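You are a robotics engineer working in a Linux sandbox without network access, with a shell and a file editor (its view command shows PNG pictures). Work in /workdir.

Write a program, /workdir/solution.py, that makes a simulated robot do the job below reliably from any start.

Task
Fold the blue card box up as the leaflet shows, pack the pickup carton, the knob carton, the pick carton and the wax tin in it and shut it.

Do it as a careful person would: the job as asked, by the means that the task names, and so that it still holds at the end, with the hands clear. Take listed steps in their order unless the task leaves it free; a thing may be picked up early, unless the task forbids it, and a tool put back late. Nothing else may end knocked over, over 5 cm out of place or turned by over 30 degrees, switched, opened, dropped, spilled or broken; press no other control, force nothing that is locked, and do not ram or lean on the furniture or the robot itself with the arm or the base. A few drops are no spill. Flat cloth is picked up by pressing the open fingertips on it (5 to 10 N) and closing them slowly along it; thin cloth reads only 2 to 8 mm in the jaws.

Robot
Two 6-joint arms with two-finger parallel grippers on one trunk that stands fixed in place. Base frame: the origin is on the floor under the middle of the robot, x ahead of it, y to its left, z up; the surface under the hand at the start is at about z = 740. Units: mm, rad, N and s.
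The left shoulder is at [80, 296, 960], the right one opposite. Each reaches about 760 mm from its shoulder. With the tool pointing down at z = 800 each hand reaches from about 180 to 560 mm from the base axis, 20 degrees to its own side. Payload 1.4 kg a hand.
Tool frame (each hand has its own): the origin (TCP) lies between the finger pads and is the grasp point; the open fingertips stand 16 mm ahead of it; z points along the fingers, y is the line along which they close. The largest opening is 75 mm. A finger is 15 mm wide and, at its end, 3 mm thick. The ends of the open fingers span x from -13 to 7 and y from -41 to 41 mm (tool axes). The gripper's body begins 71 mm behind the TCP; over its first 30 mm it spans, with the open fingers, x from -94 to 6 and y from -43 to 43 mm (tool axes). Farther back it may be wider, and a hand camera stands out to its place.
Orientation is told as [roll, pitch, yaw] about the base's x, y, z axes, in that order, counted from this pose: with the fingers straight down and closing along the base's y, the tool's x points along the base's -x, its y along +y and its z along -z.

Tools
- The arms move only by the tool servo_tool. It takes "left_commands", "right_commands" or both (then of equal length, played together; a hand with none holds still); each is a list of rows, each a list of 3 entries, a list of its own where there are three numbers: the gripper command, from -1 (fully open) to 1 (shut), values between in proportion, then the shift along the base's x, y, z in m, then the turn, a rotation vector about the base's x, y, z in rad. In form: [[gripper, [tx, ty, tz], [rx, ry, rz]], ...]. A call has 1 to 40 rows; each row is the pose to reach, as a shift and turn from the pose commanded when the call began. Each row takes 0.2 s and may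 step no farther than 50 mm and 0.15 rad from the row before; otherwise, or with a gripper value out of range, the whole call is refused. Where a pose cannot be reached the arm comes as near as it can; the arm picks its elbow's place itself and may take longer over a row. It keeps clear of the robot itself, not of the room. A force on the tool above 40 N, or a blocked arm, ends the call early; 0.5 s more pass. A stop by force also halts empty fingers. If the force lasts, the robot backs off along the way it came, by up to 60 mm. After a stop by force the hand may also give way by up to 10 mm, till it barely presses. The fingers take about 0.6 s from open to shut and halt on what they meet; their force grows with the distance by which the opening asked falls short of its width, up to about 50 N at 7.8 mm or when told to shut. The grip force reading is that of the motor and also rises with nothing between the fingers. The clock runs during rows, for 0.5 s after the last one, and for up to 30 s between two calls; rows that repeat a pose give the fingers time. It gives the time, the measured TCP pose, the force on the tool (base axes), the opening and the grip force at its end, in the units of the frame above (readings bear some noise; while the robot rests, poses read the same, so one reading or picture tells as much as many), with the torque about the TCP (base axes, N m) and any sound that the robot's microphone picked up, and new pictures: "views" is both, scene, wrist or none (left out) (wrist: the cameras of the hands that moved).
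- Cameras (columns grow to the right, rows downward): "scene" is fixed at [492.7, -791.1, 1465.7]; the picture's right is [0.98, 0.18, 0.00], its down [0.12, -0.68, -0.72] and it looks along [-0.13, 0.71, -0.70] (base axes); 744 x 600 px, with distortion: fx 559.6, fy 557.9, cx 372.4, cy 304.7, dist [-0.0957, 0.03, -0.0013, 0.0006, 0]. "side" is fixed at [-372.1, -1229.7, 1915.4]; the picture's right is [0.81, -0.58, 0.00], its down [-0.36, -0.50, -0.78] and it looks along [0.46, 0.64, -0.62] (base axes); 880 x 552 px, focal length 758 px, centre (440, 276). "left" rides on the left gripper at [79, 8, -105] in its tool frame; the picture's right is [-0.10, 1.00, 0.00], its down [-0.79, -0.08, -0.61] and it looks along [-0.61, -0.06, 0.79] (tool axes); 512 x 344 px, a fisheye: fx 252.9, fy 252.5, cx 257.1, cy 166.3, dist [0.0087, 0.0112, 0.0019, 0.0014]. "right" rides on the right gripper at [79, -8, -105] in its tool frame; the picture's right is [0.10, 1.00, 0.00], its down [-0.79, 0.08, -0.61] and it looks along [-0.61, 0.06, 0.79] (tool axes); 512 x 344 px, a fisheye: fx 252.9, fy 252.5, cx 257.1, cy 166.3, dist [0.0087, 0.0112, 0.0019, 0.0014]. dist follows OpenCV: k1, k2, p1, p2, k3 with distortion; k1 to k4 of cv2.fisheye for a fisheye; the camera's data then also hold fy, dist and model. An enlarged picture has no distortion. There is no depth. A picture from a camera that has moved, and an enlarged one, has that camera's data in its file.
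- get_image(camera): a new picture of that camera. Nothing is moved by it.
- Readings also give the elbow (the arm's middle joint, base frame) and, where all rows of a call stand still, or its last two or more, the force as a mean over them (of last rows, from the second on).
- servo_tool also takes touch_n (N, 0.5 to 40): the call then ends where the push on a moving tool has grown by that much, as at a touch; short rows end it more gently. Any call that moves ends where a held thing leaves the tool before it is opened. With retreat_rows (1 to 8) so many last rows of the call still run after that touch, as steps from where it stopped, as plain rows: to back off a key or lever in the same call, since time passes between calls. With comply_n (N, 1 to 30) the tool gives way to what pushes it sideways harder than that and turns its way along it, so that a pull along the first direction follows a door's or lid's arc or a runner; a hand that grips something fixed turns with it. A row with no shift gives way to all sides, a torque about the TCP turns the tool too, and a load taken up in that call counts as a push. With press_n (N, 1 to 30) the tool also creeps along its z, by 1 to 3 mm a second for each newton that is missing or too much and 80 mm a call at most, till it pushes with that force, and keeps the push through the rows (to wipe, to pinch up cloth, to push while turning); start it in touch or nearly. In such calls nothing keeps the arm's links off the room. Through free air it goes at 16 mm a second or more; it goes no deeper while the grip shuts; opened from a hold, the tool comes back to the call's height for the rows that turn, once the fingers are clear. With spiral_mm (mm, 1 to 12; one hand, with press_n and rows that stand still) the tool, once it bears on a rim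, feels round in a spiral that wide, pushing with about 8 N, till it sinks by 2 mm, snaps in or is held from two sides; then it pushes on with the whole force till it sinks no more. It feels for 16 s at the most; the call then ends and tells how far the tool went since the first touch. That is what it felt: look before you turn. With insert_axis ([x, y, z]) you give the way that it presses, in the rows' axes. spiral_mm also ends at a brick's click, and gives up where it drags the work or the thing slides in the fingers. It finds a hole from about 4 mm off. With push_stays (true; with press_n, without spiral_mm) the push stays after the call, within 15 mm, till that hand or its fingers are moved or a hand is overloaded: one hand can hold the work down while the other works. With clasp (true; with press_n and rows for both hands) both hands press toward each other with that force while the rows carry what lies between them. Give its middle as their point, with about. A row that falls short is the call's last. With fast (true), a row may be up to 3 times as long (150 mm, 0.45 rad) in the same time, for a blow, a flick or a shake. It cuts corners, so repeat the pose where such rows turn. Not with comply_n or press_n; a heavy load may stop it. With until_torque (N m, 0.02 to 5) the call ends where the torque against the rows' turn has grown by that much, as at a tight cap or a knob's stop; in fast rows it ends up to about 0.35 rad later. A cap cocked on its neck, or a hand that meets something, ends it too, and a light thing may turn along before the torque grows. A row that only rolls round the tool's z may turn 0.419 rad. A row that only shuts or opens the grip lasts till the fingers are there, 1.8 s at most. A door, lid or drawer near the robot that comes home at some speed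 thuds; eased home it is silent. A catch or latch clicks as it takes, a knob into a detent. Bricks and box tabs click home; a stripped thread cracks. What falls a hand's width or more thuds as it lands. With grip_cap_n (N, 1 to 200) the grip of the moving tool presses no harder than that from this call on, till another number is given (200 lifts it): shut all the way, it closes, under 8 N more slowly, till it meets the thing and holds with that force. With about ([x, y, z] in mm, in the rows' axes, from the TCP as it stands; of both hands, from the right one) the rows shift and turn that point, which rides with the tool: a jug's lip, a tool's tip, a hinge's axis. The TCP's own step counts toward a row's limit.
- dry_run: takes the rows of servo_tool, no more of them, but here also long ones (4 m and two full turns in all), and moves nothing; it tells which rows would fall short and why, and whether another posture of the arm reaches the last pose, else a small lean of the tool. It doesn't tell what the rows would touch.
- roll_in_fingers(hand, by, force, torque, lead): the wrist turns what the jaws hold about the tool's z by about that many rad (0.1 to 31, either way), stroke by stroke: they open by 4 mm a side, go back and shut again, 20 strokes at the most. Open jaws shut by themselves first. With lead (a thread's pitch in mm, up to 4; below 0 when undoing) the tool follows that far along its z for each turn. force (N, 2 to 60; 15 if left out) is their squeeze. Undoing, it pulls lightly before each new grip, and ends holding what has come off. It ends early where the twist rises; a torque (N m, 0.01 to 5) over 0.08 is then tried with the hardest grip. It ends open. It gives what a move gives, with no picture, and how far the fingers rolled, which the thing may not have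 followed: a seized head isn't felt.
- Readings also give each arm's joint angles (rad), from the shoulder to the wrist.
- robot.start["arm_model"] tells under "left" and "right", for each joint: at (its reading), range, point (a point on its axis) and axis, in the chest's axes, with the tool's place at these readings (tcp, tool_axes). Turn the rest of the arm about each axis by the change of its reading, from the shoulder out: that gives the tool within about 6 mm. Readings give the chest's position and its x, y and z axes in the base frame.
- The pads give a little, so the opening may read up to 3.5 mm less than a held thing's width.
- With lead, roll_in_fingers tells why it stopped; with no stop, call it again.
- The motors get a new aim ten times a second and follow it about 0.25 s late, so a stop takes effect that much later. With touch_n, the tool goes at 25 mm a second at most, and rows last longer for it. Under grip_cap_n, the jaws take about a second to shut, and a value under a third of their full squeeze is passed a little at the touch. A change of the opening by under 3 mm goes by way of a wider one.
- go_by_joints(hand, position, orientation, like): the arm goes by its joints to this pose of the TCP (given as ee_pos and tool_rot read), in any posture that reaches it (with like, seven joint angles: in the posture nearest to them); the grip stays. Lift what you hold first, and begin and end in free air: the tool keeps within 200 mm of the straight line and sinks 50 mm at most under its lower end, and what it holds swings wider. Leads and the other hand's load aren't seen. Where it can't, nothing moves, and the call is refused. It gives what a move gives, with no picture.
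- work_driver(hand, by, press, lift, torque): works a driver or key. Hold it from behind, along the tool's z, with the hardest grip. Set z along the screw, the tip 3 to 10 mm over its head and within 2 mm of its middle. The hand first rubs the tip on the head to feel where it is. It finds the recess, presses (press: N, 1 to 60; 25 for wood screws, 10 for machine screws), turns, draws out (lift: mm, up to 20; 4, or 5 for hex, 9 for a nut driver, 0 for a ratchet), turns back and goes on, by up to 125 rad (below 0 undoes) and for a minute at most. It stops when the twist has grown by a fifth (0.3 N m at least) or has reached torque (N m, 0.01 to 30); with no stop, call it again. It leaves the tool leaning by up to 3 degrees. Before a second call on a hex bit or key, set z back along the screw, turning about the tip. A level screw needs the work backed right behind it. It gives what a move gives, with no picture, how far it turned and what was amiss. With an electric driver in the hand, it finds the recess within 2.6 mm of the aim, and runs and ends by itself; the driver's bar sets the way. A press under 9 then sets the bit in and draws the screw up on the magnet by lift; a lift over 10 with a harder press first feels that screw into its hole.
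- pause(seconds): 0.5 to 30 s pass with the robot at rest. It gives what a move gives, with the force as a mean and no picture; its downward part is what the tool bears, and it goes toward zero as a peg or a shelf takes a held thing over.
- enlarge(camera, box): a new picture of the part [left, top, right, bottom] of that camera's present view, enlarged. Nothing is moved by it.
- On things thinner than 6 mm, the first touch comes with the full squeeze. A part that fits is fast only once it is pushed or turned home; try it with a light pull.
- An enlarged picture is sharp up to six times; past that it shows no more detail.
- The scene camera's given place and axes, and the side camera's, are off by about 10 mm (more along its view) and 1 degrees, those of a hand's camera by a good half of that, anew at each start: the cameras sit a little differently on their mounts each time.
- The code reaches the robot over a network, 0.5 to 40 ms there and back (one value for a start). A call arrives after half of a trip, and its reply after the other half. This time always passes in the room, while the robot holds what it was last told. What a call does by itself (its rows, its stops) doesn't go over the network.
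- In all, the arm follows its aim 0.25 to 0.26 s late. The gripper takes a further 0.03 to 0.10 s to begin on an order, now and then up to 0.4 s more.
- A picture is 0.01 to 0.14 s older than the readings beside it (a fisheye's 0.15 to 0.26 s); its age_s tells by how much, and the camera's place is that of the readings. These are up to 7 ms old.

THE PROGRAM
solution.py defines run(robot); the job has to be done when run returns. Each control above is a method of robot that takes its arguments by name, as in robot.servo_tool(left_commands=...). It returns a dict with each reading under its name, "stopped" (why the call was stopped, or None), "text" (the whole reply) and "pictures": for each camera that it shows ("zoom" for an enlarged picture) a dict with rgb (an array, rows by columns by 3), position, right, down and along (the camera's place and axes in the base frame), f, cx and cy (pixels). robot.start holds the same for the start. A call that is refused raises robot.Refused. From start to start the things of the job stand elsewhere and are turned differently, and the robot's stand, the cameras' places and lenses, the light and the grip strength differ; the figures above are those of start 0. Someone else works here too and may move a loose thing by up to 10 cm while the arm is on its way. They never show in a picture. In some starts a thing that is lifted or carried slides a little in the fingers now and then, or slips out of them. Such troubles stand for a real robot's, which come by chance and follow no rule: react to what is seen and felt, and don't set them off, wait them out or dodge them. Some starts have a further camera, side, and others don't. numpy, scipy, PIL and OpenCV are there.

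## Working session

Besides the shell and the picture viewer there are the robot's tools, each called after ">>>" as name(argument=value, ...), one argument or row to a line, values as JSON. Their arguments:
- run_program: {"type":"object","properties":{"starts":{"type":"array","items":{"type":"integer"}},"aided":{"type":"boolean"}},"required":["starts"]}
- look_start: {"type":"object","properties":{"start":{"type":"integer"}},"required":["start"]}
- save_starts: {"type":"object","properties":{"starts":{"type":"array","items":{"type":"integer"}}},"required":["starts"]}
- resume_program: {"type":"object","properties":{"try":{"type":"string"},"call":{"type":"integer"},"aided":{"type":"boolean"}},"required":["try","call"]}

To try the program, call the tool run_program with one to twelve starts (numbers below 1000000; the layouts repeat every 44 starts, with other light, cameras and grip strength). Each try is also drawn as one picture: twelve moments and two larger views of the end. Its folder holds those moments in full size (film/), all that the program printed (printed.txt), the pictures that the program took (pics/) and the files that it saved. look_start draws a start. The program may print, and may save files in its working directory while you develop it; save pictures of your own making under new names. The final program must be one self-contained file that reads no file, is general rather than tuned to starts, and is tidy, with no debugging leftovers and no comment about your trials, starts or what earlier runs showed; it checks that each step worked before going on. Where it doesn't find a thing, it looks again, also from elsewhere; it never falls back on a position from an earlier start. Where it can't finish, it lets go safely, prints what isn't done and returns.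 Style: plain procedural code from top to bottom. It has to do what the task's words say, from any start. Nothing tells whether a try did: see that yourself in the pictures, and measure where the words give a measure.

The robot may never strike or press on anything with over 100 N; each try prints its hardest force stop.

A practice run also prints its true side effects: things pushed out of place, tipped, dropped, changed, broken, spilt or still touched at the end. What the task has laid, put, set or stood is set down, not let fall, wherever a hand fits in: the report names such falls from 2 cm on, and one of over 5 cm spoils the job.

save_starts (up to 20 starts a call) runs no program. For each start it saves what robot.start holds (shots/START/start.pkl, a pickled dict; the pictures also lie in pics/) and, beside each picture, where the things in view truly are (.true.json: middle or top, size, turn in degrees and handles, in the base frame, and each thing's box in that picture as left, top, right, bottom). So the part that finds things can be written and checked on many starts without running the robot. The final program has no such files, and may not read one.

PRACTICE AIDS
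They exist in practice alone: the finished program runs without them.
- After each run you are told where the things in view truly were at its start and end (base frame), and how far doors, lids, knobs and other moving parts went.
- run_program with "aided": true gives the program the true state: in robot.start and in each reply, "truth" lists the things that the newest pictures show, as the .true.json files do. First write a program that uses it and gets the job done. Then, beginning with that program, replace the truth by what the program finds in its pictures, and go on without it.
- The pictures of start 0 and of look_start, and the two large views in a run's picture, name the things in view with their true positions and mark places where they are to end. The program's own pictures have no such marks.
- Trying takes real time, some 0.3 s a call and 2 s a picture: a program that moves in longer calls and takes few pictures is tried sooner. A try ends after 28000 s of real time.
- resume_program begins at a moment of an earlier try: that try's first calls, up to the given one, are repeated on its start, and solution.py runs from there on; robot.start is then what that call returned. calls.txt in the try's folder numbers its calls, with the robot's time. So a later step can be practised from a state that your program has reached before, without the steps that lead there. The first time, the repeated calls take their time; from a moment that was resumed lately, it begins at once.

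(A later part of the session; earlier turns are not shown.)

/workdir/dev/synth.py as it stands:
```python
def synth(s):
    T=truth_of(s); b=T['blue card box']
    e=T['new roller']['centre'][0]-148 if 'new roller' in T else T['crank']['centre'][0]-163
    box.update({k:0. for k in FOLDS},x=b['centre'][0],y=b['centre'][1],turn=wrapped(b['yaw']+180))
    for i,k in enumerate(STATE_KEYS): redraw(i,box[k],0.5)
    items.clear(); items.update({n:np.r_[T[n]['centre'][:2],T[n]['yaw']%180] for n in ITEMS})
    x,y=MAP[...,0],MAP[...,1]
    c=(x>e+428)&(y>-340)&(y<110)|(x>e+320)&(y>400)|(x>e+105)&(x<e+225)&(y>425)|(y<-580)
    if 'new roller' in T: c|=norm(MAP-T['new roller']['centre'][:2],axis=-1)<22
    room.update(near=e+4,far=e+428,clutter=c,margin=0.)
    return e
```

```bash
cd /workdir/dev; cat src/7_table.py; sed -n 200,330p src/9_steps.py
```

```text
# ---------------------------------------------------------------- seeing the table and the spares

# Length, width and height of each spare, and its place in the box: u, v and turn.
Item = namedtuple('Item', 'length width height slot')
ITEMS = {'pickup carton': Item(82, 46, 26, (8, 0, -90)), 'knob carton': Item(56, 36, 24, (64, 5, -90)),
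         'pick carton': Item(50, 38, 18, (-52, 28, 0)), 'wax tin': Item(47, 47, 19, (-52, -33, 0))}
items = {}  # x, y and turn of the spares that are still on the table

CELL = 4.0
MAP_CORNER = np.array([60.0, -780.0])
MAP = np.stack(np.meshgrid(MAP_CORNER[0] + CELL * np.arange(200), MAP_CORNER[1] + CELL * np.arange(350)), -1)


def item_outline(name, place):
    item = ITEMS[name]
    if item.length == item.width:
        corners = np.array([(cos(a), sin(a)) for a in range(0, 360, 20)])
    else:
        corners = np.array([(-1, -1), (1, -1), (1, 1), (-1, 1)])
    return corners * [item.length / 2, item.width / 2] @ spin(2, rad(place[2]))[:2, :2].T + place[:2]


def covered(outlines):
    """The map's cells under these convex outlines."""
    cells = np.zeros(MAP.shape[:2], np.uint8)
    for corners in outlines:
        fill_hull(cells, (corners[:, :2] - MAP_CORNER) / CELL, 1)
    return cells > 0


def footprint(states):
    return covered(outline(state, name) for state in states for name in PANELS)


def distance_to(cells):
    return CELL * np.minimum(cv2.distanceTransform((~cells).astype(np.uint8), cv2.DIST_L2, 5), 100)


def on_map(values, points):
    return sample(values, (points[..., :2] - MAP_CORNER) / CELL)


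def things(but=None):
    """The cells taken by all that lies about, but for the box and the named spare."""
    return room['clutter'] | covered(item_outline(name, place) for name, place in items.items() if name != but)


def hues(shot):
    """Against the table's colour, as logarithms: green over red, blue over red, and brightness."""
    logs = np.log(shot.rgb + 6)
    hue = np.stack([logs[..., 1] - logs[..., 0], logs[..., 2] - logs[..., 0], logs.max(-1)], -1)
    x, y = np.moveaxis(on_plane(camera(shot), 0), -1, 0)
    wood = (shot.seen > 0) & (x > room['near'] + 10) & (x < room['far']) & (np.abs(y + 100) < 450) & (hue[..., 1] < -0.3)
    lens = lenses[shot.hand]
    if wood.sum() > 12000 or 'wood' not in lens:
        lens['wood'] = np.median(hue[wood if wood.any() else shot.seen > 0], 0)
    return np.moveaxis(hue - lens['wood'], -1, 0)


def coloured(name, green, blue, bright):
    """The pixels that have a spare's colour: surely so, and allowing for glare."""
    tint = green - 0.45 * blue
    if name == 'pickup carton':
        grey = (blue < 1.0) & (np.abs(green - 0.35 * blue) < 0.2)
        black = grey & (blue > -0.3) & (bright < np.where(blue > 0.12, -0.6, -1.05))
        return black, black | grey & (blue > 0.12) & (bright < 0.7 * blue - 0.55)
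    if name == 'knob carton':
        return (tint > 0.2) & (blue < -0.1) & (green < 0.25), (tint > np.where(bright > 0.17, 0.03, 0.09)) & (blue < 0.4) & (green < 0.3)
    if name == 'pick carton':
        return [(green > least) & (green - 0.6 * blue > 0.05) & (blue - green < 0.35) for least in (0.35, 0.2)]
    return tint < -0.25, tint < -0.13


def silhouette(cam, name, place, base):
    corners = item_outline(name, place)
    return project(cam, np.array([(*c, TABLE + base + z) for c in corners for z in (0, ITEMS[name].height)]))


def fit_item(shot, name, patch, place, base):
    """Fits a spare's silhouette to a patch of pixels. Gives how well it fits, and the place."""
    cam = camera(shot)
    rows, columns = np.nonzero(patch)
    pad = int(0.6 * max(np.ptp(rows), np.ptp(columns))) + 4
    corner = np.maximum([columns.min() - pad, rows.min() - pad], 0)
    window = np.s_[corner[1]:rows.max() + pad, corner[0]:columns.max() + pad]
    zoom = max(1, 80 // pad)
    own, seen = (cv2.resize(m[window].astype(np.uint8), None, fx=zoom, fy=zoom, interpolation=cv2.INTER_NEAREST)
                 for m in (patch, shot.seen))

    def overlap(trial):
        mask = np.zeros_like(own)
        fill_hull(mask, (silhouette(cam, name, trial, base) - corner + 0.5) * zoom - 0.5, 1)
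        whole, shown, common = (cv2.countNonZero(m) for m in (mask, mask & seen, mask & own))
        return common / (shown + cv2.countNonZero(own) - common) - 0.15 * (1 - shown / max(whole, 1))
    place = max((np.r_[place, turn] for turn in range(0, 180, 15)), key=overlap)
    for step in (6, 6, 3, 3, 1.5, 1.5, 0.7):
        for axis in np.diag([1, 1, 1.5]):
            place = max((place + k * step * axis for k in (0, -1, 1)), key=overlap)
    return overlap(place), place


def foreign(green, blue, bright):
    """The pixels that are not the table, lit or shaded."""
    return (np.abs(green) > 0.17) | (np.abs(blue) > 0.28) | (bright < -1.0)


def patches(mask):
    """The connected parts of a mask, their holes filled."""
    mask = cv2.morphologyEx(mask.astype(np.uint8), cv2.MORPH_CLOSE, np.ones((3, 3)))
    mask = cv2.morphologyEx(ndimage.binary_fill_holes(mask).astype(np.uint8), cv2.MORPH_OPEN, np.ones((4, 4)))
    _, labels, stats, _ = cv2.connectedComponentsWithStats(mask)
    return [labels == label for label in np.flatnonzero(stats[1:, cv2.CC_STAT_AREA] > 80) + 1]


def find_item(shot, name, base=0.0):
    """How well the picture shows this spare, from 0 to 1, and where."""
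    cam, hue = camera(shot), hues(shot)
    ground = on_plane(cam, base + 0.7 * ITEMS[name].height)
    steep = norm(ground - cam.position[:2], axis=-1) < 1.7 * (cam.position[2] - TABLE)
    table = (shot.seen > 0) & (ground[..., 0] > room['near'] - 10) & steep
    bare = ~foreign(*hue) | (shot.blue > 0.4)
    masks, best = coloured(name, *hue), (0.0, None)
    for patch in (patch & table for mask in masks for patch in patches(mask & table)):
        place = ground[patch].mean(0)
        area = cv2.contourArea(cv2.convexHull(silhouette(cam, name, np.r_[place, 0], base).astype(np.float32)))
        if 0.4 < patch.sum() / area < 1.5 and masks[0][patch].mean() > 0.08 and place[0] > room['near'] + 10:
            rating, place = fit_item(shot, name, patch, place, base)
            away = cv2.distanceTransform((~patch).astype(np.uint8), cv2.DIST_L2, 3) / np.sqrt(area)
            around = bare[(away > 0.15) & (away < 0.35) & (shot.seen > 0)]
            rating *= min(1, around.sum() / (0.65 * around.size + 1))
            if name in items and norm(place[:2] - items[name][:2]) > 40:
                rating -= 0.3 * on_map(room['clutter'].astype(float), place[None])[0]
            best = max(best, (rating, place), key=lambda found: found[0])
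    return best


def map_table(shots):
    """Finds the table's near edge and marks the cells at which the pictures show something else."""
    room.update(near=box['x'] - 100, far=box['x'] + 160)
    ground = np.dstack([MAP, np.full(MAP.shape[:2], TABLE)])
    weights, brightness, odd = [], [], []
    for shot in shots:
        cam, hue = camera(shot), hues(shot)
        pixels = project(cam, ground)
        weights.append(sample(shot.seen, pixels, 0) * (norm(ground - cam.position, axis=-1) / 300) ** -4)
        brightness.append(sample(hue[2], pixels))
        odd.append(sample(foreign(*hue).astype(np.float32), pixels))
    total = np.sum(weights, 0)
    brightness, odd = (np.sum(np.multiply(weights, values), 0) / (total + 1e-9) for values in (brightness, odd))
    x, y = MAP[0, :, 0], MAP[:, 0, 1]
    step = np.where((total[:, 4:] > 0) & (total[:, :-4] > 0), np.clip(brightness[:, 4:] - brightness[:, :-4], -1, 1), 0)
    expected = (x[2:-2] < box['x'] - 80) & (x[2:-2] > box['x'] - 280)
    room['near'] = x[2 + np.argmax(step[np.abs(y + 100) < 350].mean(0) * expected)]
    clutter = ((odd > 0.55) | (total == 0)) & (distance_to(footprint([box])) > 14) & (MAP[..., 0] > room['near'] + 20)
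    room['clutter'] = ndimage.binary_opening(clutter, np.ones((2, 2)))


def sort_clutter():
    """Takes the spares off the map and finds the leaflet's foot."""
    own = distance_to(covered(item_outline(name, place) for name, place in items.items()))
    labels = ndimage.label(room['clutter'])[0]
    small = [label for label in np.unique(labels[own < 10]) if (labels == label).sum() * CELL ** 2 < 16000]
    room['clutter'] &= ~np.isin(labels, small) & (own > 16)
    x, taken = MAP[0, :, 0], room['clutter'][np.abs(MAP[:, 0, 1] - box['y']) < 200].mean(0)
    room['far'] = x[np.argmax((taken > 0.25) & (x > box['x'] + 100) | (x == x[-1]))]


    return [name for name, place in items.items() if on_map(space, item_outline(name, place)).min() < 20]


def choose_place(planner, station):
    """The cost and the state of the handiest place for the box at which the planner succeeds."""
    best = (planner(box).score, 0, dict(box))
    if best[0] > 2 * FAIR:
        return best[1:]
    home = {**box, **station}
    turns = np.arange(-30, 41, 10) + station['turn'] if standing_walls(box) else [box['turn']]
    places = [{**box, 'x': x, 'y': y, 'turn': turn} for x in station['x'] + np.arange(-30, 166, 15)
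              for y in station['y'] + np.arange(-100, 76, 25) for turn in turns if x > room['near'] + 60]
    clutter, rated = room['clutter'] & (distance_to(footprint([box])) > 14), []
    for place in places:
        cost = displacement(place, box) / 200 + displacement(place, home) / 100
        if displacement(place, box) > 10:
            space = distance_to(footprint(states_between(box, place, 3)))
            touched = np.count_nonzero(space[clutter] < 10)
            rated.append((cost + 0.6 * len(in_the_way(space)) + 2 * (touched > 0) + touched / 4, place))
    for count, (cost, place) in enumerate(sorted(rated, key=lambda option: option[0])[:900]):
        score = planner(place).score
        if score > best[0] and score > -4:
            best = max(best, (min(score, plan_move(box, place).score + 4), cost, place), key=lambda option: option[0])
        if best[0] > 9 or best[0] > FAIR + 2 and cost > best[1] + 0.7 or best[0] > 1 and count > 120:
            break
    return (best[1] if best[0] > 0 else 99), best[2]


def move_box(place):
    best = plan_move(box, place)
    hand, grasp = best.hand, best.grasp
    stand_aside(best)
    if 'wall' in grasp:
        def at(state, height, gap):
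            return pinch_wall(state, grasp['wall'], grasp, height, gap)
        approach(hand, lambda: at(box, 85, 36))
        move(hand, at(box, 25, 36), step=15)
        settle(hand, 1.5)
        grip(hand, 0, 6)
        states = states_between(box, {**box, **{key: place[key] for key in LID_STATION}}, 5)
        expect(15, {key: place[key] for key in LID_STATION})
        move(hand, *(at(state, 24, 0)._replace(load=np.r_[-UP, 0, 0, 0]) for state in states), step=14)
        settle(hand, 1.5)
        grip(hand, 36)
        move(hand, at(box, 95, 36))
    else:
        approach(hand, lambda: drag_way(drag_point(box), drag_point(place), 3, grasp, 60)[0])
        way = drag_way(drag_point(box), drag_point(place), 3, grasp, 60)
        expect(25, {key: place[key] for key in LID_STATION})
        drag(hand, way)
    look(hand)
    inspect()


def make_room(planner, station):
    """Gives the planner's plan, first moving the box and the spares near it if need be."""
    for _ in range(4):
        inspect()
        place = choose_place(planner, station)[1]
        states = states_between(box, place, 4)
        stays = displacement(place, box) < 1
        for _ in range(8):
            blocking = in_the_way(distance_to(footprint(states)))
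            if blocking:
                persist(put_aside, blocking[0], states)
        if not stays:
            move_box(place)
        best = planner(box)
        if best.score > (-4 if stays else 0):
            return best
    raise Failure('the arms cannot get at the box')


# ---------------------------------------------------------------- folding

# The last closing steps of a lift: by how much the hand leans in, and which finger bears it.
PINCH = [(0, 0), (0, 0), (0, 0), (0, -0.3), (0.4, -0.6), (0.9, -0.8), (1.4, -1), (2, -1)]


def lift(name, hand, grasp):
    """Raises a flat panel a little: one finger on its hinge, the other against its edge, they roll inward."""
    width = PANELS[name].width
    steps = PINCH[max(0, int((width - 5 + 3.4 * len(PINCH) - 75) / 3.4 + 1)):]
    gap, out, lean, level = width - 5 + 3.4 * len(steps), width + 10, -2.6, 0.0

    def outer_at(up, down=0.0, bearing=0):
        return across_hinge(box, name, grasp, out, up + level, lean, gap, 1, (0, -down), bearing)

    def inner_at(out, up, lean, gap, force=(0, 0)):
        return across_hinge(box, name, grasp, out, up + level, lean, gap, -1, force)

    def true_lean():
        along = true_pose(hand).R[:, 2] @ hinge(box, name)[1]
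        return deg(np.arctan2(along[1], -along[2]))
    approach(hand, lambda: outer_at(45))
    move(hand, outer_at(6))
    settle(hand)
    move(hand, outer_at(-5), outer_at(-1.5, 11), step=4)
    level += true_pose(hand).p[2] - goal(hand).p[2] - 1
    move(hand, outer_at(-1.5, 16), step=4)
    level += true_pose(hand).p[2] - goal(hand).p[2]
    both_down = true_lean() + deg(3 / gap)
    expect_slide(3)
    expect(8, {name: box[name] + 5})
    for count, (rise, bearing) in enumerate(steps + steps[-1:]):
        if count == len(steps) and now[hand + '_finger_force'] > 6.5:
            break
        gap, out = gap - (3.4 if count < len(steps) else 3.1), max(out - 2.2, width)
        if rise:
            lean += np.clip(both_down - deg(3 / gap) + rise - true_lean(), -0.5, 1.2)
        move(hand, outer_at(-1.5, 16, bearing))
    pivot, top = width - opening(hand) - 3, LIFT_ROLL + 3 * (name in ('inner', 'flap'))
    way = []
    for angle in np.linspace(lean, top, 12):
        down = bearable(angle, 20)
        way.append(inner_at(pivot + 3 * cos(angle), 1.5 + 3 * sin(angle), angle, gap,
                            (-np.clip(10.3 - down * sin(angle), 0, 3), -down)))
    move(hand, *way, step=4)
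    wait(2)
    expect(8, {name: 17 if now[hand + '_finger_force'] > 4 else 5})
    gap = min(75, width + 16)
    move(hand, inner_at(pivot, 1.5, top, gap, (0, -6)), inner_at(pivot - 2, 9, top, gap), step=8)
    move(hand, inner_at(pivot - 5, 55, top, gap))
    look(hand)


def plan_crease(state, name, over):
    """The plan for a lift, rated also by how well the panel can then be folded there."""
    best = plan_lift(state, name)
    if over and best.score > 0:
        return best._replace(score=min(best.score, plan_fold({**state, name: 17}, name, over).score + 2))
```

```bash
cd /workdir/dev; cat src/4_plan.py; grep -n "def drag_way" -A22 src/3_ways.py; grep -n "def astride_item" -A12 src/3_ways.py
```

```text
# ---------------------------------------------------------------- clearances

# Balls that cover an arm: link, centre in its axes, radius, and the finger that it rides on.
ARM_BALLS = [(0, 0, 0, z, 42, 0) for z in (160, 212, 264)]
ARM_BALLS += [(1, 60, 0, 60, 34, 0), (1, 131, 0, 55, 36, 0), (1, 190, 0, 60, 28, 0), (2, 4, 13, -2, 41, 0),
             (2, 1, -17, -1, 38, 0), (2, 71, 0, -79, 36, 0), (2, 67, 0, -48, 33, 0), (3, -10, 0, 2, 35, 0),
             (3, 0, 0, -26, 31, 0), (4, -44, 0, -110, 30, 0), (4, 86, 0, -124, 15, 0), (4, 41, 0, -116, 7, 0)]
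ARM_BALLS += [(4, x, y, -80, 11, 0) for x in (-5, -45, -85) for y in (-35, 35)]
FINGER_BALLS = [(4, x, f * r, TIP[2] - d, r, f) for f in (-1, 1)
                for d, r, back in ((12, 3, 23), (28, 4.5, 37), (46, 6.5, 52), (62, 9, 72), (77, 12, 93))
                for x in np.linspace(7 - r, r - back, 3)]
BALLS = np.array(ARM_BALLS + FINGER_BALLS, float)
RADII = BALLS[:, 4]
BODY = len(ARM_BALLS)
PLATE = np.array([[-200, -500, 800], [160, 500, 860]])  # what the arms stand on
AMPLE = 22.0  # more clearance than this is no better

room = {'near': 0.0, 'far': 900.0}  # the x of the table's near edge and of the leaflet's foot


def balls_at(hand, q, gap):
    parts = links(hand, q)
    centres = []
    for link in range(5):
        origin, R = parts[link]
        own = BALLS[BALLS[:, 0] == link]
        local = own[:, 1:4] + np.multiply.outer(np.multiply.outer(gap, own[:, 5]), [0, 0.5, 0])
        centres.append(origin[..., None, :] + local @ np.swapaxes(R, -1, -2))
    return np.concatenate(centres, -2)


def off_room(balls):
    """Clearance from the table and the leaning leaflet."""
    x, height = balls[..., :BODY, 0], balls[..., :BODY, 2] - TABLE
    leaflet = 0.82 * (room['far'] + 0.7 * height - x)
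    return (np.minimum(leaflet, height) - RADII[:BODY]).min(-1)


def off_stand(hand, q):
    """Clearance from the robot's own stand, which it keeps as if the fingers were open."""
    balls = balls_at(hand, q, np.full(q.shape[:-1], 75))
    plate = norm(np.maximum(np.maximum(PLATE[0] - balls, balls - PLATE[1]), 0), axis=-1) - 6
    foot = np.hypot(np.hypot(balls[..., 0] - 60, np.abs(balls[..., 1]) - 300), np.maximum(balls[..., 2] - 970, 0)) - 68
    return (np.minimum(plate, foot) - RADII).min(-1) - caution['margin']


def off_panels(balls, states, names=FOLDS):
    """Clearance from those of the named panels that are raised in these states."""
    least = np.full(balls.shape[:-2], 99.0)
    for state, name in product(states, names):
        if outline(state, name)[:, 2].max() > TABLE + 8:
            R, t = frame(state, name)
            beyond = (balls - t) @ (R @ BOUNDS[name][0].T) - BOUNDS[name][1]
            gaps = np.hypot(np.maximum(beyond[..., :-2].max(-1), 0), beyond[..., -1] + HALF_CARD) - RADII
            least = np.minimum(least, gaps.min(-1) - HALF_CARD)
    return least


def off_arm(balls, others):
    """Clearance from the other arm in all of the given poses."""
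    others = others.reshape(-1, len(BALLS), 3)
    flat = others.reshape(-1, 3)
    squares = (balls * balls).sum(-1)[..., None] + (flat * flat).sum(-1) - 2 * balls @ flat.T
    return ((np.sqrt(np.maximum(squares, 0)) - np.tile(RADII, len(others))).min(-1) - RADII).min(-1) - 4 - caution['margin']


def off_limits(slack):
    """The joints' distance from their stops, as a clearance."""
    return 4 * deg(slack) - 8


def aims_for(hand, q, load):
    """The joint angles to ask for, so that the arm stands at q and exerts this load."""
    return q - arms[hand]['offset'] + joint_give(hand, q, load)


def off_robot(hand, q, aims):
    """Clearance from the stand and the joints' stops, of the arm and of its aims."""
    return np.min([off_limits(np.minimum(aims - JOINT_MIN, JOINT_MAX - aims).min(-1)) + 8,
                   off_stand(hand, q), off_stand(hand, aims)], 0)


def sweep(hand, way):
    """The arm's balls along a way, and its least clearance from the room and the robot itself."""
    q, slack = inverse(hand, np.array([w.p for w in way]), np.array([w.R for w in way]))
    balls = balls_at(hand, q, np.array([w.gap for w in way]))
    least = min(off_limits(slack).min(), off_room(balls).min())
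    if least > -20:
        least = min(least, off_robot(hand, q, aims_for(hand, q, np.array([w.load for w in way]))).min())
    return balls, least


def claimed(hand, way):
    """The balls of the arm along a way, and of its aims where it pushes: the other arm must keep off both."""
    q = np.array([joints_at(hand, w) for w in way])
    loads, gaps = np.array([w.load for w in way]), np.array([w.gap for w in way])
    pushing = norm(loads[:, :3], axis=1) > 3
    return balls_at(hand, np.vstack([q, aims_for(hand, q, loads)[pushing]]), np.r_[gaps, gaps[pushing]])


# ---------------------------------------------------------------- choosing hands and grasps

HOLD_POSES = [(lean, from_rotvec(rad(lean) * np.array([cos(toward), sin(toward), 0])) @ spin(2, rad(yaw)) @ DOWNWARD)
              for lean, toward in [(0, 0)] + list(product((15, 28, 40), range(0, 360, 30)))
              for yaw in range(-180, 180, 30)]
# Places to hold the box down: u, v and a cost.
ON_FLOOR = [(u, v, abs(u) / 30) for u in (-60, -30, 0, 30, 60) for v in (-50, -20, 15, 50)]
ON_FRONT = [(u, v, v / 12) for u in (-60, -20, 20, 60) for v in (110, 165)]
ON_LID = [(u, v, abs(u) / 30) for u in (-60, -30, 0, 30, 60) for v in (-155, -185, -220)]

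Plan = namedtuple('Plan', 'score hand grasp balls hold')
NO_PLAN = Plan(-99, None, None, None, None)


def options(**choices):
    """All grasps that these choices give, the earlier choices being the preferred ones."""
    return [(1.5 * sum(rank for rank, _ in picks), {key: value for key, (_, value) in zip(choices, picks)})
            for picks in product(*map(enumerate, choices.values()))]


def plan_hold(hand, states, spots, others):
    """The best way for this hand to press the box down, clear of the folding and the other arm."""
    spots = [s for s in spots if over_floor(states[0], s[0], s[1], 0)[0] > room['near'] + 25]
    if not spots:
        return -99, None
    tips = np.array([over_floor(states[0], u, v, 2 * HALF_CARD) for u, v, _ in spots])
    spot, pose = np.divmod(np.arange(len(spots) * len(HOLD_POSES)), len(HOLD_POSES))
    R = np.array([R for _, R in HOLD_POSES])[pose]
    cost = (np.array([lean for lean, _ in HOLD_POSES])[pose] / 12) ** 2 + np.array(spots)[spot, 2]
    q, slack = inverse(hand, tips[spot] - R @ TIP, R)
    usable = np.flatnonzero(off_limits(slack) > 0)
    best = (-99, None)
    for chunk in np.array_split(usable[np.argsort(cost[usable])], 1 + len(usable) // 150):
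        if not len(chunk) or best[0] > AMPLE - cost[chunk[0]]:
            break
        balls = balls_at(hand, q[chunk], np.zeros(len(chunk)))
        aims = aims_for(hand, q[chunk], np.r_[-15 * UP, 0, 0, 0])
        least = np.min([off_limits(slack[chunk]), off_room(balls), off_robot(hand, q[chunk], aims), 1.5 * off_panels(balls, states)], 0)
        for pose in (q[chunk], aims):
            fair = least > max(best[0], -15)
            if fair.any():
                least[fair] = np.minimum(least[fair], off_arm(balls_at(hand, pose[fair], np.zeros(fair.sum())), others) + 4 * (pose is aims))
        score = np.minimum(least, AMPLE) - cost[chunk] * np.clip(least / AMPLE, 0, 0.9)
        k = chunk[score.argmax()]
        if score.max() > best[0]:
            best = (score.max(), (spots[spot[k]][:2], R[k]))
    return best


def plan(box, make_way, grasps, touched=(), states=None, spots=None, clutter=None):
    """The best grasp for a move and, if spots are given, how the other hand holds the box."""
    still = [name for name in FOLDS if name not in carried_by(touched)]
    rated = []
    for cost, grasp in grasps:
        balls, least = sweep(grasp['hand'], make_way(grasp))
        if least > -20:
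            least = min(least, 1.5 * off_panels(balls, [box], still).min() + 6)
            if clutter is not None:
                least = min(least, (np.maximum(on_map(clutter, balls), balls[..., 2] - TABLE - 36) - RADII).min() + 10)
        score = min(least, AMPLE) - cost * np.clip(least / AMPLE, 0, 0.9)
        rated.append((score, grasp))
    best = NO_PLAN
    for score, grasp in sorted(rated, key=lambda option: -option[0])[:10]:
        if best is not NO_PLAN and (score <= best.score or best.score > 12):
            break
        balls, hold = claimed(grasp['hand'], make_way(grasp)), None
        if spots is not None:
            held, hold = plan_hold(OTHER[grasp['hand']], states, spots, balls)
            score = min(score, held)
        if best is NO_PLAN or score > best.score:
            best = Plan(score, grasp['hand'], grasp, balls, hold)
    return best


def plan_lift(box, name):
    def on_table(grasp):
        return lift_way(box, name, grasp)[1].p[0] > room['near'] + 12 + 36 * (name in ('side-', 'wing-'))
    reach = {'wing': 12, 'inner': 18}.get(name.rstrip('+-'), 35)  # the inner wall has tabs farther out
    grasps = options(hand=('right', 'left'), flip=(1, -1), along=(0, -reach, reach), pitch=(3, -3))
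    grasps = [option for option in grasps if on_table(option[1])]
    return plan(box, lambda grasp: lift_way(box, name, grasp), grasps, [name]) if grasps else NO_PLAN


def fold_way(box, name, grasp, over):
    return (ear_way if 'ear' in name else push_way)(box, name, grasp, over)


def plan_fold(box, name, over):
    if 'ear' in name:
        grasps = options(hand=('left', 'right'), yaw=(0, 180), lean=(20, 35), pitch=(0, -15, 15, -30, 30))
    else:
        reach = 15 if name.startswith('wing') else 45
        grasps = options(hand=('right', 'left'), flip=(1, -1), along=(0, -reach, reach), pitch=(0, -12, 12, -22, 22))
    if 'lid' in lineage(name):
        spots = ON_LID
    else:
        spots = ON_FLOOR + (ON_FRONT if name.startswith('side') and box['inner'] < 5 else [])

    def key_poses(grasp):
        before, swing, overbend, after = fold_way(box, name, grasp, over)
        return before + swing[3::3] + overbend + after[-1:]
    states = [{**box, name: angle} for angle in np.linspace(box[name], over, 5)]
    return plan(box, key_poses, grasps, [name], states, spots)


def plan_roll(box):
    def key_poses(grasp):
        return roll_way(box, grasp)[::2] + [astride_front(box, grasp, 19, 31, 12), astride_front(box, grasp, 70, 38)]
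    states = [state for state, _ in roll_states(box)[::2]]
    return plan(box, key_poses, options(hand=('left',), pitch=(0, -6, 6)), ['front', 'side+', 'side-'], states,
                [spot for spot in ON_FLOOR if abs(spot[0]) < 40 and spot[1] < 0])


def plan_seat(box, mark):
    grasps = options(hand=('left', 'right'), yaw=(90, -90, 55, -55, 125, -125), pitch=(0, -12, 12, -24))
    return plan(box, lambda grasp: seat_way(box, mark, grasp)[::3], grasps, ['side' + mark])


def standing_walls(box):
    return [name for name in ('front', 'side-', 'side+') if 70 < box[name] < 105]


def drag_point(box):
    return np.r_[point(box, 'floor', 0, -60)[:2], 0]


def plan_move(box, goal):
    """How to move the box: by a wall, or, while none stands, by pressing on it."""
    walls = standing_walls(box)
    if not walls:
        grasps = options(hand=('right', 'left'), yaw=(0, 30, -30, 60, -60), pitch=(0, -12, -24))
        return plan(box, lambda grasp: drag_way(drag_point(box), drag_point(goal), 3, grasp, 60), grasps)
    grasps = options(hand=('right', 'left'), wall=walls, flip=(1, -1), along=(0, -40, 40), pitch=(0, -15, 15, -28, 28))

    def key_poses(grasp):
        return [pinch_wall(state, grasp['wall'], grasp, height, 36) for state in (box, goal) for height in (25, 80)]
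    if box['back'] > 25:
        grasps = sorted(grasps, key=lambda option: -min(12, off_panels(
            sweep(option[1]['hand'], key_poses(option[1])[:2])[0], [box], carried_by(['back'])).min()))[:60]
    return plan(box, key_poses, grasps, FOLDS)


186:def drag_way(start, end, top, grasp, gap):
187-    """The fingertips press on a thing whose top is this high, and slide it over the table."""
188-    down = -bearable(abs(grasp['pitch']) + 20, 10) * UP
189-    pull = down + np.r_[0.36 * norm(down) * (end - start)[:2] / norm((end - start)[:2]), 0]
190-    return [standing(place, top + height, grasp, gap, force) for place, height, force in (
191-        (start, 55, 0 * UP), (start, 7, 0 * UP), (start, -7, 0 * UP), (start, -5, down), (start, -5, pull),
192-        (end, -5, pull), (end, -5, down), (end, 0, 0 * UP), (end, 55, 0 * UP))]
193-
194-
195-def behind_box(box, height, down=0.0, ahead=0.0):
196-    """The shut fingers on the table behind the back wall, as a stop for the box."""
197-    return fingertip(over_floor(box, 10, -88.5 - 0.16 * max(height, 0), height), leaning(box, 0, 0, -9), 0,
198-                     frame(box)[0] @ [0, ahead, -down])
199-
200-
179:def astride_item(place, height, grasp, gap):
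180-    """The fingers on both sides of a spare, their pads at its middle."""
181-    ahead = 8 * sin(-grasp['pitch']) - 2
182-    turn = place[2] + grasp['yaw']
183-    return standing(place + ahead * np.array([cos(turn), sin(turn), 0]), height, grasp, gap)
184-
185-
186-def drag_way(start, end, top, grasp, gap):
187-    """The fingertips press on a thing whose top is this high, and slide it over the table."""
188-    down = -bearable(abs(grasp['pitch']) + 20, 10) * UP
189-    pull = down + np.r_[0.36 * norm(down) * (end - start)[:2] / norm((end - start)[:2]), 0]
190-    return [standing(place, top + height, grasp, gap, force) for place, height, force in (
191-        (start, 55, 0 * UP), (start, 7, 0 * UP), (start, -7, 0 * UP), (start, -5, down), (start, -5, pull),
```

```bash
cd /workdir/dev; cat src/5_motion.py; ls /workdir/runs/095_start0 /workdir/runs/095_start0/film | grep -v shot | head -50
```

```text
# ---------------------------------------------------------------- moving the arms

link = {}  # the robot
now = {}  # its latest readings
# For each arm: its goal (a way point), the aim last sent, the lead that makes up for joint
# friction, the true joints less the read ones, and where it holds the box down, if it does.
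arms = {}
box = {}  # the box as it is believed to be
locked = []  # the folds that the tabs hold


def measured(hand):
    R = Rotation.from_euler('xyz', now[hand + '_tool_rot']).as_matrix() @ DOWNWARD
    return Way(np.array(now[hand + '_ee_pos'], float), R, opening(hand))


def opening(hand):
    return float(np.clip(now[hand + '_finger_gap'], 0, 75))


def true_joints(hand):
    return joints_at(hand, measured(hand)) + arms[hand]['offset']


def true_pose(hand):
    return Way(*forward(hand, true_joints(hand)), opening(hand))


def goal(hand):
    return arms[hand]['goal']


def balls_of(hand):
    return balls_at(hand, true_joints(hand), opening(hand))


def between(a, b, s):
    return Way(a.p + (b.p - a.p) * s, from_rotvec(to_rotvec(b.R @ a.R.T) * s) @ a.R, b.gap,
               a.load + (b.load - a.load) * s)


def apart(a, b):
    return norm(a.p - b.p), norm(to_rotvec(a.R @ b.R.T))


def reset_aim(hand):
    """Makes the arm's present pose its aim; after a stop the aim is not known exactly."""
    pose = measured(hand)
    arms[hand]['aim'] = pose._replace(gap=arms[hand]['aim'].gap)
    try:
        now.update(link['robot'].go_by_joints(hand=hand, position=now[hand + '_ee_pos'],
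                                              orientation=now[hand + '_tool_rot'], like=now[hand + '_joint angles']))
    except link['robot'].Refused:
        pass  # back_off does it again in free air


def send(hand, aims, **extra):
    """Plays aims as rows of servo_tool. Gives False where a held thing slipped out meanwhile."""
    arm, kept = arms[hand], True
    while aims:
        rows, last = [], arm['aim']
        for aim in aims:
            far, turned = apart(last, aim)
            count = 1 + int(max(far / 48, turned / 0.14))
            rows += [between(last, aim, (i + 1) / count) for i in range(count)]
            last = aim
        commands = [[float(np.clip(1 - row.gap / 37.5, -1, 1)), ((row.p - arm['aim'].p) / 1000).tolist(),
                     to_rotvec(row.R @ arm['aim'].R.T).tolist()] for row in rows[:40]]
        try:
            now.update(link['robot'].servo_tool(**{hand + '_commands': commands}, **extra))
        except link['robot'].Refused as refusal:
            raise Setback(str(refusal)) from None
        arm['aim'], aims, stop = rows[:40][-1], rows[40:], now['stopped']
        link['clicks'] += now['text'].count('click')
        short = re.search(r'as far as the arm can: row ([\d, ]+)', now['text'])
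        if stop or short and ('would meet' in now['text'] or int(short[1].split(',')[-1]) == len(commands)):
            holding = arms[OTHER[hand]]['aim']
            for each in SIDE:
                reset_aim(each)
            if not stop or 'the robot' in stop or 'other arm' in stop:
                caution['margin'] += 6
            elif 'blocked' in stop:
                caution['give'] = max(13, caution['give'] - 3)
            if not stop or 'left the tool' not in stop:
                raise Setback(stop or 'the arm fell short')
            kept, aims = False, rows[int(re.search(r'row (\d+)', stop)[1]) - 1:]
            send(OTHER[hand], [holding])
    return kept


def play(hand, rows):
    """Sends true way points, making up for the joints' offsets, friction and give."""
    arm, aims = arms[hand], []
    lead, before = arm['lead'], joints_at(hand, arm['goal'])
    for row in rows:
        q, slack = inverse(hand, row.p, row.R)
        lead = np.clip(lead + 1.5 * (q - before), np.minimum(-JOINT_FRICTION, lead), np.maximum(JOINT_FRICTION, lead))
        aim, before = aims_for(hand, q, row.load) + lead, q
        if min(slack, (aim - JOINT_MIN).min(), (JOINT_MAX - aim).min()) < -0.09:
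            raise Setback('out of reach')
        aims.append(Way(*forward(hand, np.clip(aim, JOINT_MIN + 0.006, JOINT_MAX - 0.006)), row.gap))
    arm.update(goal=rows[-1], lead=lead)
    return send(hand, aims)


def move(hand, *ways, step=30):
    """Goes through way points, at most `step` mm a row."""
    rows, last = [], goal(hand)
    for way in ways:
        far, turned = apart(last, way)
        change = way.gap - last.gap
        count = max(1, int(np.ceil(max(far / step, turned / min(0.12, step / 60), abs(change) / max(1.5 * step, 6.5),
                                       norm((way.load - last.load)[:3]) / 3) - 1e-6)))
        stages = max(1, min(count, int(abs(change) / 3.2)))  # the fingers take no smaller steps
        for s in np.arange(1, count + 1) / count:
            rows.append(between(last, way, s)._replace(gap=last.gap + change * np.ceil(s * stages - 1e-9) / stages))
        last = way
    return play(hand, rows)


def grip(hand, gap, rows=3):
    return play(hand, [goal(hand)._replace(gap=gap)] * rows)


def settle(hand, within=1.2, times=2):
    """Makes up for what the joints' friction has left of the way."""
    arm = arms[hand]
    for _ in range(times):
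        if norm(true_pose(hand).p - goal(hand).p) < within:
            return
        short = joints_at(hand, goal(hand)) - true_joints(hand)
        arm['lead'] = np.clip(arm['lead'] + short * (1 + 0.5 * (short * arm['lead'] < 0)),
                              -3 * JOINT_FRICTION, 3 * JOINT_FRICTION)
        play(hand, [goal(hand)])


def steer(hand, ways, bias):
    """Goes through way points shifted by a bias. Gives the bias that would have led to the last one."""
    move(hand, *(way._replace(p=way.p + bias) for way in ways), step=6)
    return bias + ways[-1].p - true_pose(hand).p


def wait(seconds):
    now.update(link['robot'].pause(seconds=seconds))


def set_offset(hand, offset):
    """Takes a new estimate of the joints' offsets without moving the arm."""
    arm = arms[hand]
    p, R = forward(hand, joints_at(hand, arm['goal']) + offset - arm['offset'])
    arm.update(goal=arm['goal']._replace(p=p, R=R), offset=offset)


def raised(hand, p, R, height):
    """Joint angles for these poses, lifted until the hand's lowest point is at this height."""
    corners = np.array([(0, 40, 16), (0, -40, 16), (90, 0, -115), (-94, 43, -71), (-94, -43, -71)])
    lowest = p[..., 2] + (R[..., 2, :] @ corners.T).min(-1)
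    q = inverse(hand, p + np.maximum(0, height - lowest)[..., None] * UP, R)[0]
    return np.clip(q, JOINT_MIN + 0.05, JOINT_MAX - 0.05)


def route(hand, target):
    """The joint angles of a free way to the target, and whether the other arm is clear of it."""
    ends = np.array([joints_at(hand, goal(hand)), joints_at(hand, target)])
    other, best = balls_of(OTHER[hand]), None
    for height, first, last in product((815, 860, 920, 990), (0, 130), (0, 130)):
        stops = [ends[0]]
        for way, aside in ((goal(hand), 0), (goal(hand), first), (target, last), (target, 0)):
            low = min(height, 860) if max(first, last) and not aside else height
            stops.append(raised(hand, way.p + [0, SIDE[hand] * aside, 0], way.R, low))
        stops.append(ends[1])
        legs = [np.linspace(a, b, 2 + int(np.abs(b - a).max() / 0.06))[1:] for a, b in zip(stops, stops[1:])
                if np.abs(b - a).max() > 1e-3]
        legs = [raised(hand, *forward(hand, leg), min(height, 860, TABLE + 75)) if 0 < i < len(legs) - 1 else leg
                for i, leg in enumerate(legs)]
        q = np.vstack([ends[:1], *legs])
        balls = balls_at(hand, q, np.full(len(q), max(target.gap, goal(hand).gap)))
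        clear = np.array([off_arm(balls, other), off_room(balls), off_stand(hand, q), off_panels(balls, [box])])
        lack = np.maximum(np.minimum(12, clear[:, [0, -1]].min(1) - 3) - clear.min(1), 0)
        cost = 10 * lack.sum() + np.abs(np.diff(q, axis=0)).max(1).sum()
        if best is None or cost < best[0]:
            best = (cost, q, lack[0] < 4 and clear[0, -1] > 0)
        if not lack.any() and not max(first, last):
            break
    return best[1:]


def travel(hand, target, has_way=True):
    """Goes over everything to the target; if it has the right of way, the other arm makes room."""
    let_go(hand)
    q, free = route(hand, target)
    if has_way and not free and arms[OTHER[hand]]['hold'] is None and not is_parked(OTHER[hand]):
        travel(OTHER[hand], parking(OTHER[hand]), False)
        q, free = route(hand, target)
    set_offset(hand, rad(belief['mean'][OFFSETS[hand]]))
    gap = min(goal(hand).gap, target.gap)
    ways, last = [], q[0]
    for qi in q[1:-1]:
        if np.abs(qi - last).max() > 0.065:
            ways.append(Way(*forward(hand, qi), gap if len(ways) < 2 else target.gap))
            last = qi
    return move(hand, *ways, target, step=45)


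def parking(hand):
    return Way(np.array([270, 410.0 * SIDE[hand], 990]), DOWNWARD, goal(hand).gap)


def is_parked(hand):
    return norm(goal(hand).p - parking(hand).p) < 40


def park(hand):
    if not is_parked(hand):
        travel(hand, parking(hand))


def stand_aside(plan):
    """Parks the idle arm if it is in the way of a plan."""
    if off_arm(plan.balls, balls_of(OTHER[plan.hand])).min() < 25:
        park(OTHER[plan.hand])


def carrying(hand):
    return hand == 'left' and link['laden'] and goal(hand).gap == 0 and opening(hand) > 25


def hold_down(hand, u, v, R, force, height=2 * HALF_CARD):
    """Presses the box on the table with the shut fingertips."""
    def at(above, down=0.0):
        return fingertip(over_floor(box, u, v, height + above), R, 0, -down * UP)
    if off_arm(claimed(hand, [at(45), at(-2, force)]), balls_of(OTHER[hand])).min() < 9:
        park(OTHER[hand])
    approach(hand, lambda: at(45))
    move(hand, at(7))
    settle(hand, 2)
    lean = deg(np.arccos(-R[2, 2]))
    move(hand, at(-4), at(-2, bearable(max(lean, 2.5 * lean - 42), force)), step=4)
    arms[hand]['hold'] = (u, v)
    expect_slide(2.5)


def brace(hand, force):
    """Changes the force of a hand that holds the box down."""
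    way = goal(hand)
    move(hand, fingertip(way.p + way.R @ TIP, way.R, 0, force))


def let_go(hand):
    if arms[hand]['hold'] is not None:
        arms[hand]['hold'] = None
        way = goal(hand)
        move(hand, shifted(way, 2 * UP), shifted(way, 10 * UP), step=8)
        expect_slide(2.5)


def back_off():
    """After a setback: takes all force off, lets go of the box and lifts both hands clear."""
    order = sorted(SIDE, key=lambda each: arms[each]['hold'] is not None)
    for hand in order:
        pose, asked = true_pose(hand), goal(hand).gap
        arms[hand].update(goal=pose._replace(gap=asked), lead=np.zeros(6), hold=None)
        opened = min(75, pose.gap + 16) if pose.gap > 42 else 75
        grip(hand, opened if pose.gap > 3 and not carrying(hand) else asked, 4)
    for hand in order + order[:1]:
        pose = true_pose(hand)
        if pose.p[2] < 842:
            arms[hand]['goal'] = pose._replace(gap=goal(hand).gap)
            try:
                move(hand, Way(*forward(hand, raised(hand, pose.p + 15 * UP, pose.R, 830)), goal(hand).gap), step=15)
            except Setback:
                arms[hand]['goal'] = true_pose(hand)._replace(gap=goal(hand).gap)  # the other hand has to go first
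    for hand in order:
        reset_aim(hand)
    expect_slide(8)


/workdir/runs/095_start0:
calls.txt
film
film.png
lenses.pkl
log.txt
pics
printed.txt
solution.py
state1.pkl
state2.pkl
state3.pkl
state4.pkl
state5.pkl
state6.pkl
state7.pkl
trace.pkl

/workdir/runs/095_start0/film:
00_0s.png
01_38s.png
02_78s.png
03_116s.png
04_171s.png
05_244s.png
06_400s.png
07_555s.png
08_737s.png
09_865s.png
10_1015s.png
11_1126s.png
```

```bash
cd /workdir/dev; grep -n "def standing" -A8 src/3_ways.py; grep -n "def leaning" -A8 src/3_ways.py; grep -n "def bearable" -A8 src/3_ways.py; cat mock2.py | head -70; sed -n 80,140p x/log.py
```

```text
173:def standing(place, height, grasp, gap, force=(0, 0, 0)):
174-    """The fingertips level, their lowest corner this high over a place (x, y, turn)."""
175-    R = spin(2, rad(place[2] + grasp['yaw'])) @ spin(1, rad(grasp['pitch'])) @ DOWNWARD
176-    return fingertip(np.r_[place[:2], TABLE + height + 10 * abs(sin(grasp['pitch']))], R, gap, force)
177-
178-
179-def astride_item(place, height, grasp, gap):
180-    """The fingers on both sides of a spare, their pads at its middle."""
181-    ahead = 8 * sin(-grasp['pitch']) - 2
10:def bearable(lean, force):
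11-    """The part of a downward force that a leaning tool can bear."""
12-    return min(force, SIDEWAYS_LIMIT / max(0.1, sin(lean)))
13-
14-
15-def across_hinge(box, name, grasp, out, up, lean, gap, finger, force=(0, 0), bearing=None):
16-    """A way point with the fingers closing across a hinge, in that hinge's axes.
17-
18-    finger 1 is the outer one, -1 the inner one; a positive lean tips the hand inward;
"""kinematic mock: python3 mock2.py RUN K  -> runs the steps from snapshot K with perfect arms and no vision"""
import sys
exec(open('/workdir/dev/off.py').read())
os.makedirs('/tmp/mock',exist_ok=True); os.chdir('/tmp/mock')
run_,K=sys.argv[1],int(sys.argv[2])
S=pickle.load(open(rundir('091_start0' if run_.isdigit() else run_)+f'/state{K}.pkl','rb'))
_run=run
exec(open('/workdir/dev/x/log.py').read())
LOG=sys.stdout
class Refused(Exception): pass
class Mock:
    Refused=Refused
    def __init__(s):
        s.start=pickle.load(open('/workdir/shots/0/start.pkl','rb')); s.r=dict(s.start); s.r['stopped']=None; s.cpu=time.process_time(); s.held=None
    def put(s,h):
        g=goal(h); p,R=forward(h,joints_at(h,g)-arms[h]['offset'])
        s.r[h+'_ee_pos']=p.tolist(); s.r[h+'_tool_rot']=Rotation.from_matrix(R@DOWNWARD).as_euler('xyz').tolist()
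        gap=g.gap
        if h=='left' and gap==0 and s.held: gap=s.held
        s.r[h+'_finger_gap']=gap; s.r[h+'_finger_force']=7 if gap>30 else 0
    def tick(s,dt):
        c=time.process_time(); s.r['time']+=dt+(c-s.cpu); s.r=dict(s.r,text='click, click' if CTX[-1:]==['press_front'] and not link['clicks'] else ''); s.cpu=time.process_time()
    def servo_tool(s,**k):
        for h in SIDE:
            if h+'_commands' in k:
                rows=k[h+'_commands']; s.tick(0.2*len(rows)+0.5); a=arms[h]['aim']; o=OTHER[h]
                P=np.array([a.p+1000*np.array(r[1]) for r in rows]); R=np.array([from_rotvec(r[2])@a.R for r in rows])
                q,slack=inverse(h,P,R); gaps=np.array([(1-r[0])*37.5 for r in rows]); B=balls_at(h,q,gaps)
                m=caution['margin']; caution['margin']=0
                c=(off_arm(B,balls_at(o,joints_at(o,arms[o]['aim']),arms[o]['aim'].gap)).min(),off_stand(h,q).min(),deg(slack.min()))
                caution['margin']=m
                if c[0]<2 or c[1]<2 or c[2]<0.2: say('TIGHT',h,CTX[-2:],'arm %.0f stand %.0f joint %.1f'%c)
                s.put(h); s.cpu=time.process_time()
        return s.r
    def pause(s,seconds): s.tick(seconds); return s.r
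    def go_by_joints(s,**k): s.tick(0.5); return s.r
CTX=[]
def ctx(name):
    f=globals()[name]
    def g(*a,**k):
        CTX.append(name)
        try: return f(*a,**k)
        finally: CTX.pop()
    g.__name__=name; globals()[name]=g
for n_ in 'lift bend move_box pick_up put_down roll_front seat squeeze_front swing_back lower_lid take_lid_over tuck_flap hold_down travel drag overbend'.split(): ctx(n_)
_pf=press_front
def press_front(*a):
    CTX.append('press_front'); _pf(*a); CTX.pop()
M=Mock()
_pick,_put=pick_up,put_down
def pick_up(name,grasp): M.held=ITEMS[name].width; _pick(name,grasp)
def put_down(*a):
    r=_put(*a); M.held=None; return r
def look(hand):
    send(hand,[arms[hand]['aim']]); M.r['time']+=1
    for i,k in enumerate(STATE_KEYS): redraw(i,box[k],min(doubt(k),1))
    return None,True
def find_item(shot,name,base=0): return 0.9,items[name].copy()
def find_items(*a): return
begin(Spy(M)); link['lots']=S['lots']
for a,b in ((belief,'belief'),(box,'box'),(items,'items'),(room,'room')): a.update(S[b])
locked.extend(S.get('locked',[]))
for h in SIDE:
    arms[h]={a:Way(*b) if a in('goal','aim') else b for a,b in S['arms'][h].items()}; M.put(h)
if run_.isdigit(): exec(open('/workdir/dev/synth.py').read()); synth(int(run_))
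now.update(M.r); say('near',room['near'],'far',room['far'],fmt(box),*[fmt(p) for p in items.values()])
try:
    for k,(name,step) in enumerate(STEPS):
        if k<K: continue
        say('==',k,name,f'cpu {time.process_time():.0f}'); caution['margin']=0.; step()
        for a,b in ((belief,'belief'),(box,'box'),(items,'items'),(room,'room')): a.update(S[b])
        for h in SIDE:
            arms[h]={a:Way(*b) if a in('goal','aim') else b for a,b in S['arms'][h].items()}
            if S['wood'][h] is not None: lenses[h]['wood']=S['wood'][h]
    try:
        for k,(name,step) in enumerate(STEPS):
            if k<first: continue
            if k==DEV['stop']: break
            if k: snapshot(k)
            say('==',k,name,f'cpu {time.process_time()-t0:.0f}'); caution.update(DARING); step()
            if k==0: say('room',room['near'],room['far'],*[n[:6]+fmt(p) for n,p in items.items()])
        else: k+=1
        snapshot(k); print('reached',k); persist(withdraw)
    except Failure as e: print('FAILED in',k,e)
    except Exception: say(traceback.format_exc()); print('CRASH in',k,traceback.format_exc()[-400:])
    finally:
        pickle.dump([{**t,'arms':{h:{a:tuple(b) if isinstance(b,Way) else b for a,b in x.items()} for h,x in t['arms'].items()}} for t in TRACE],open('trace.pkl','wb'))
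```

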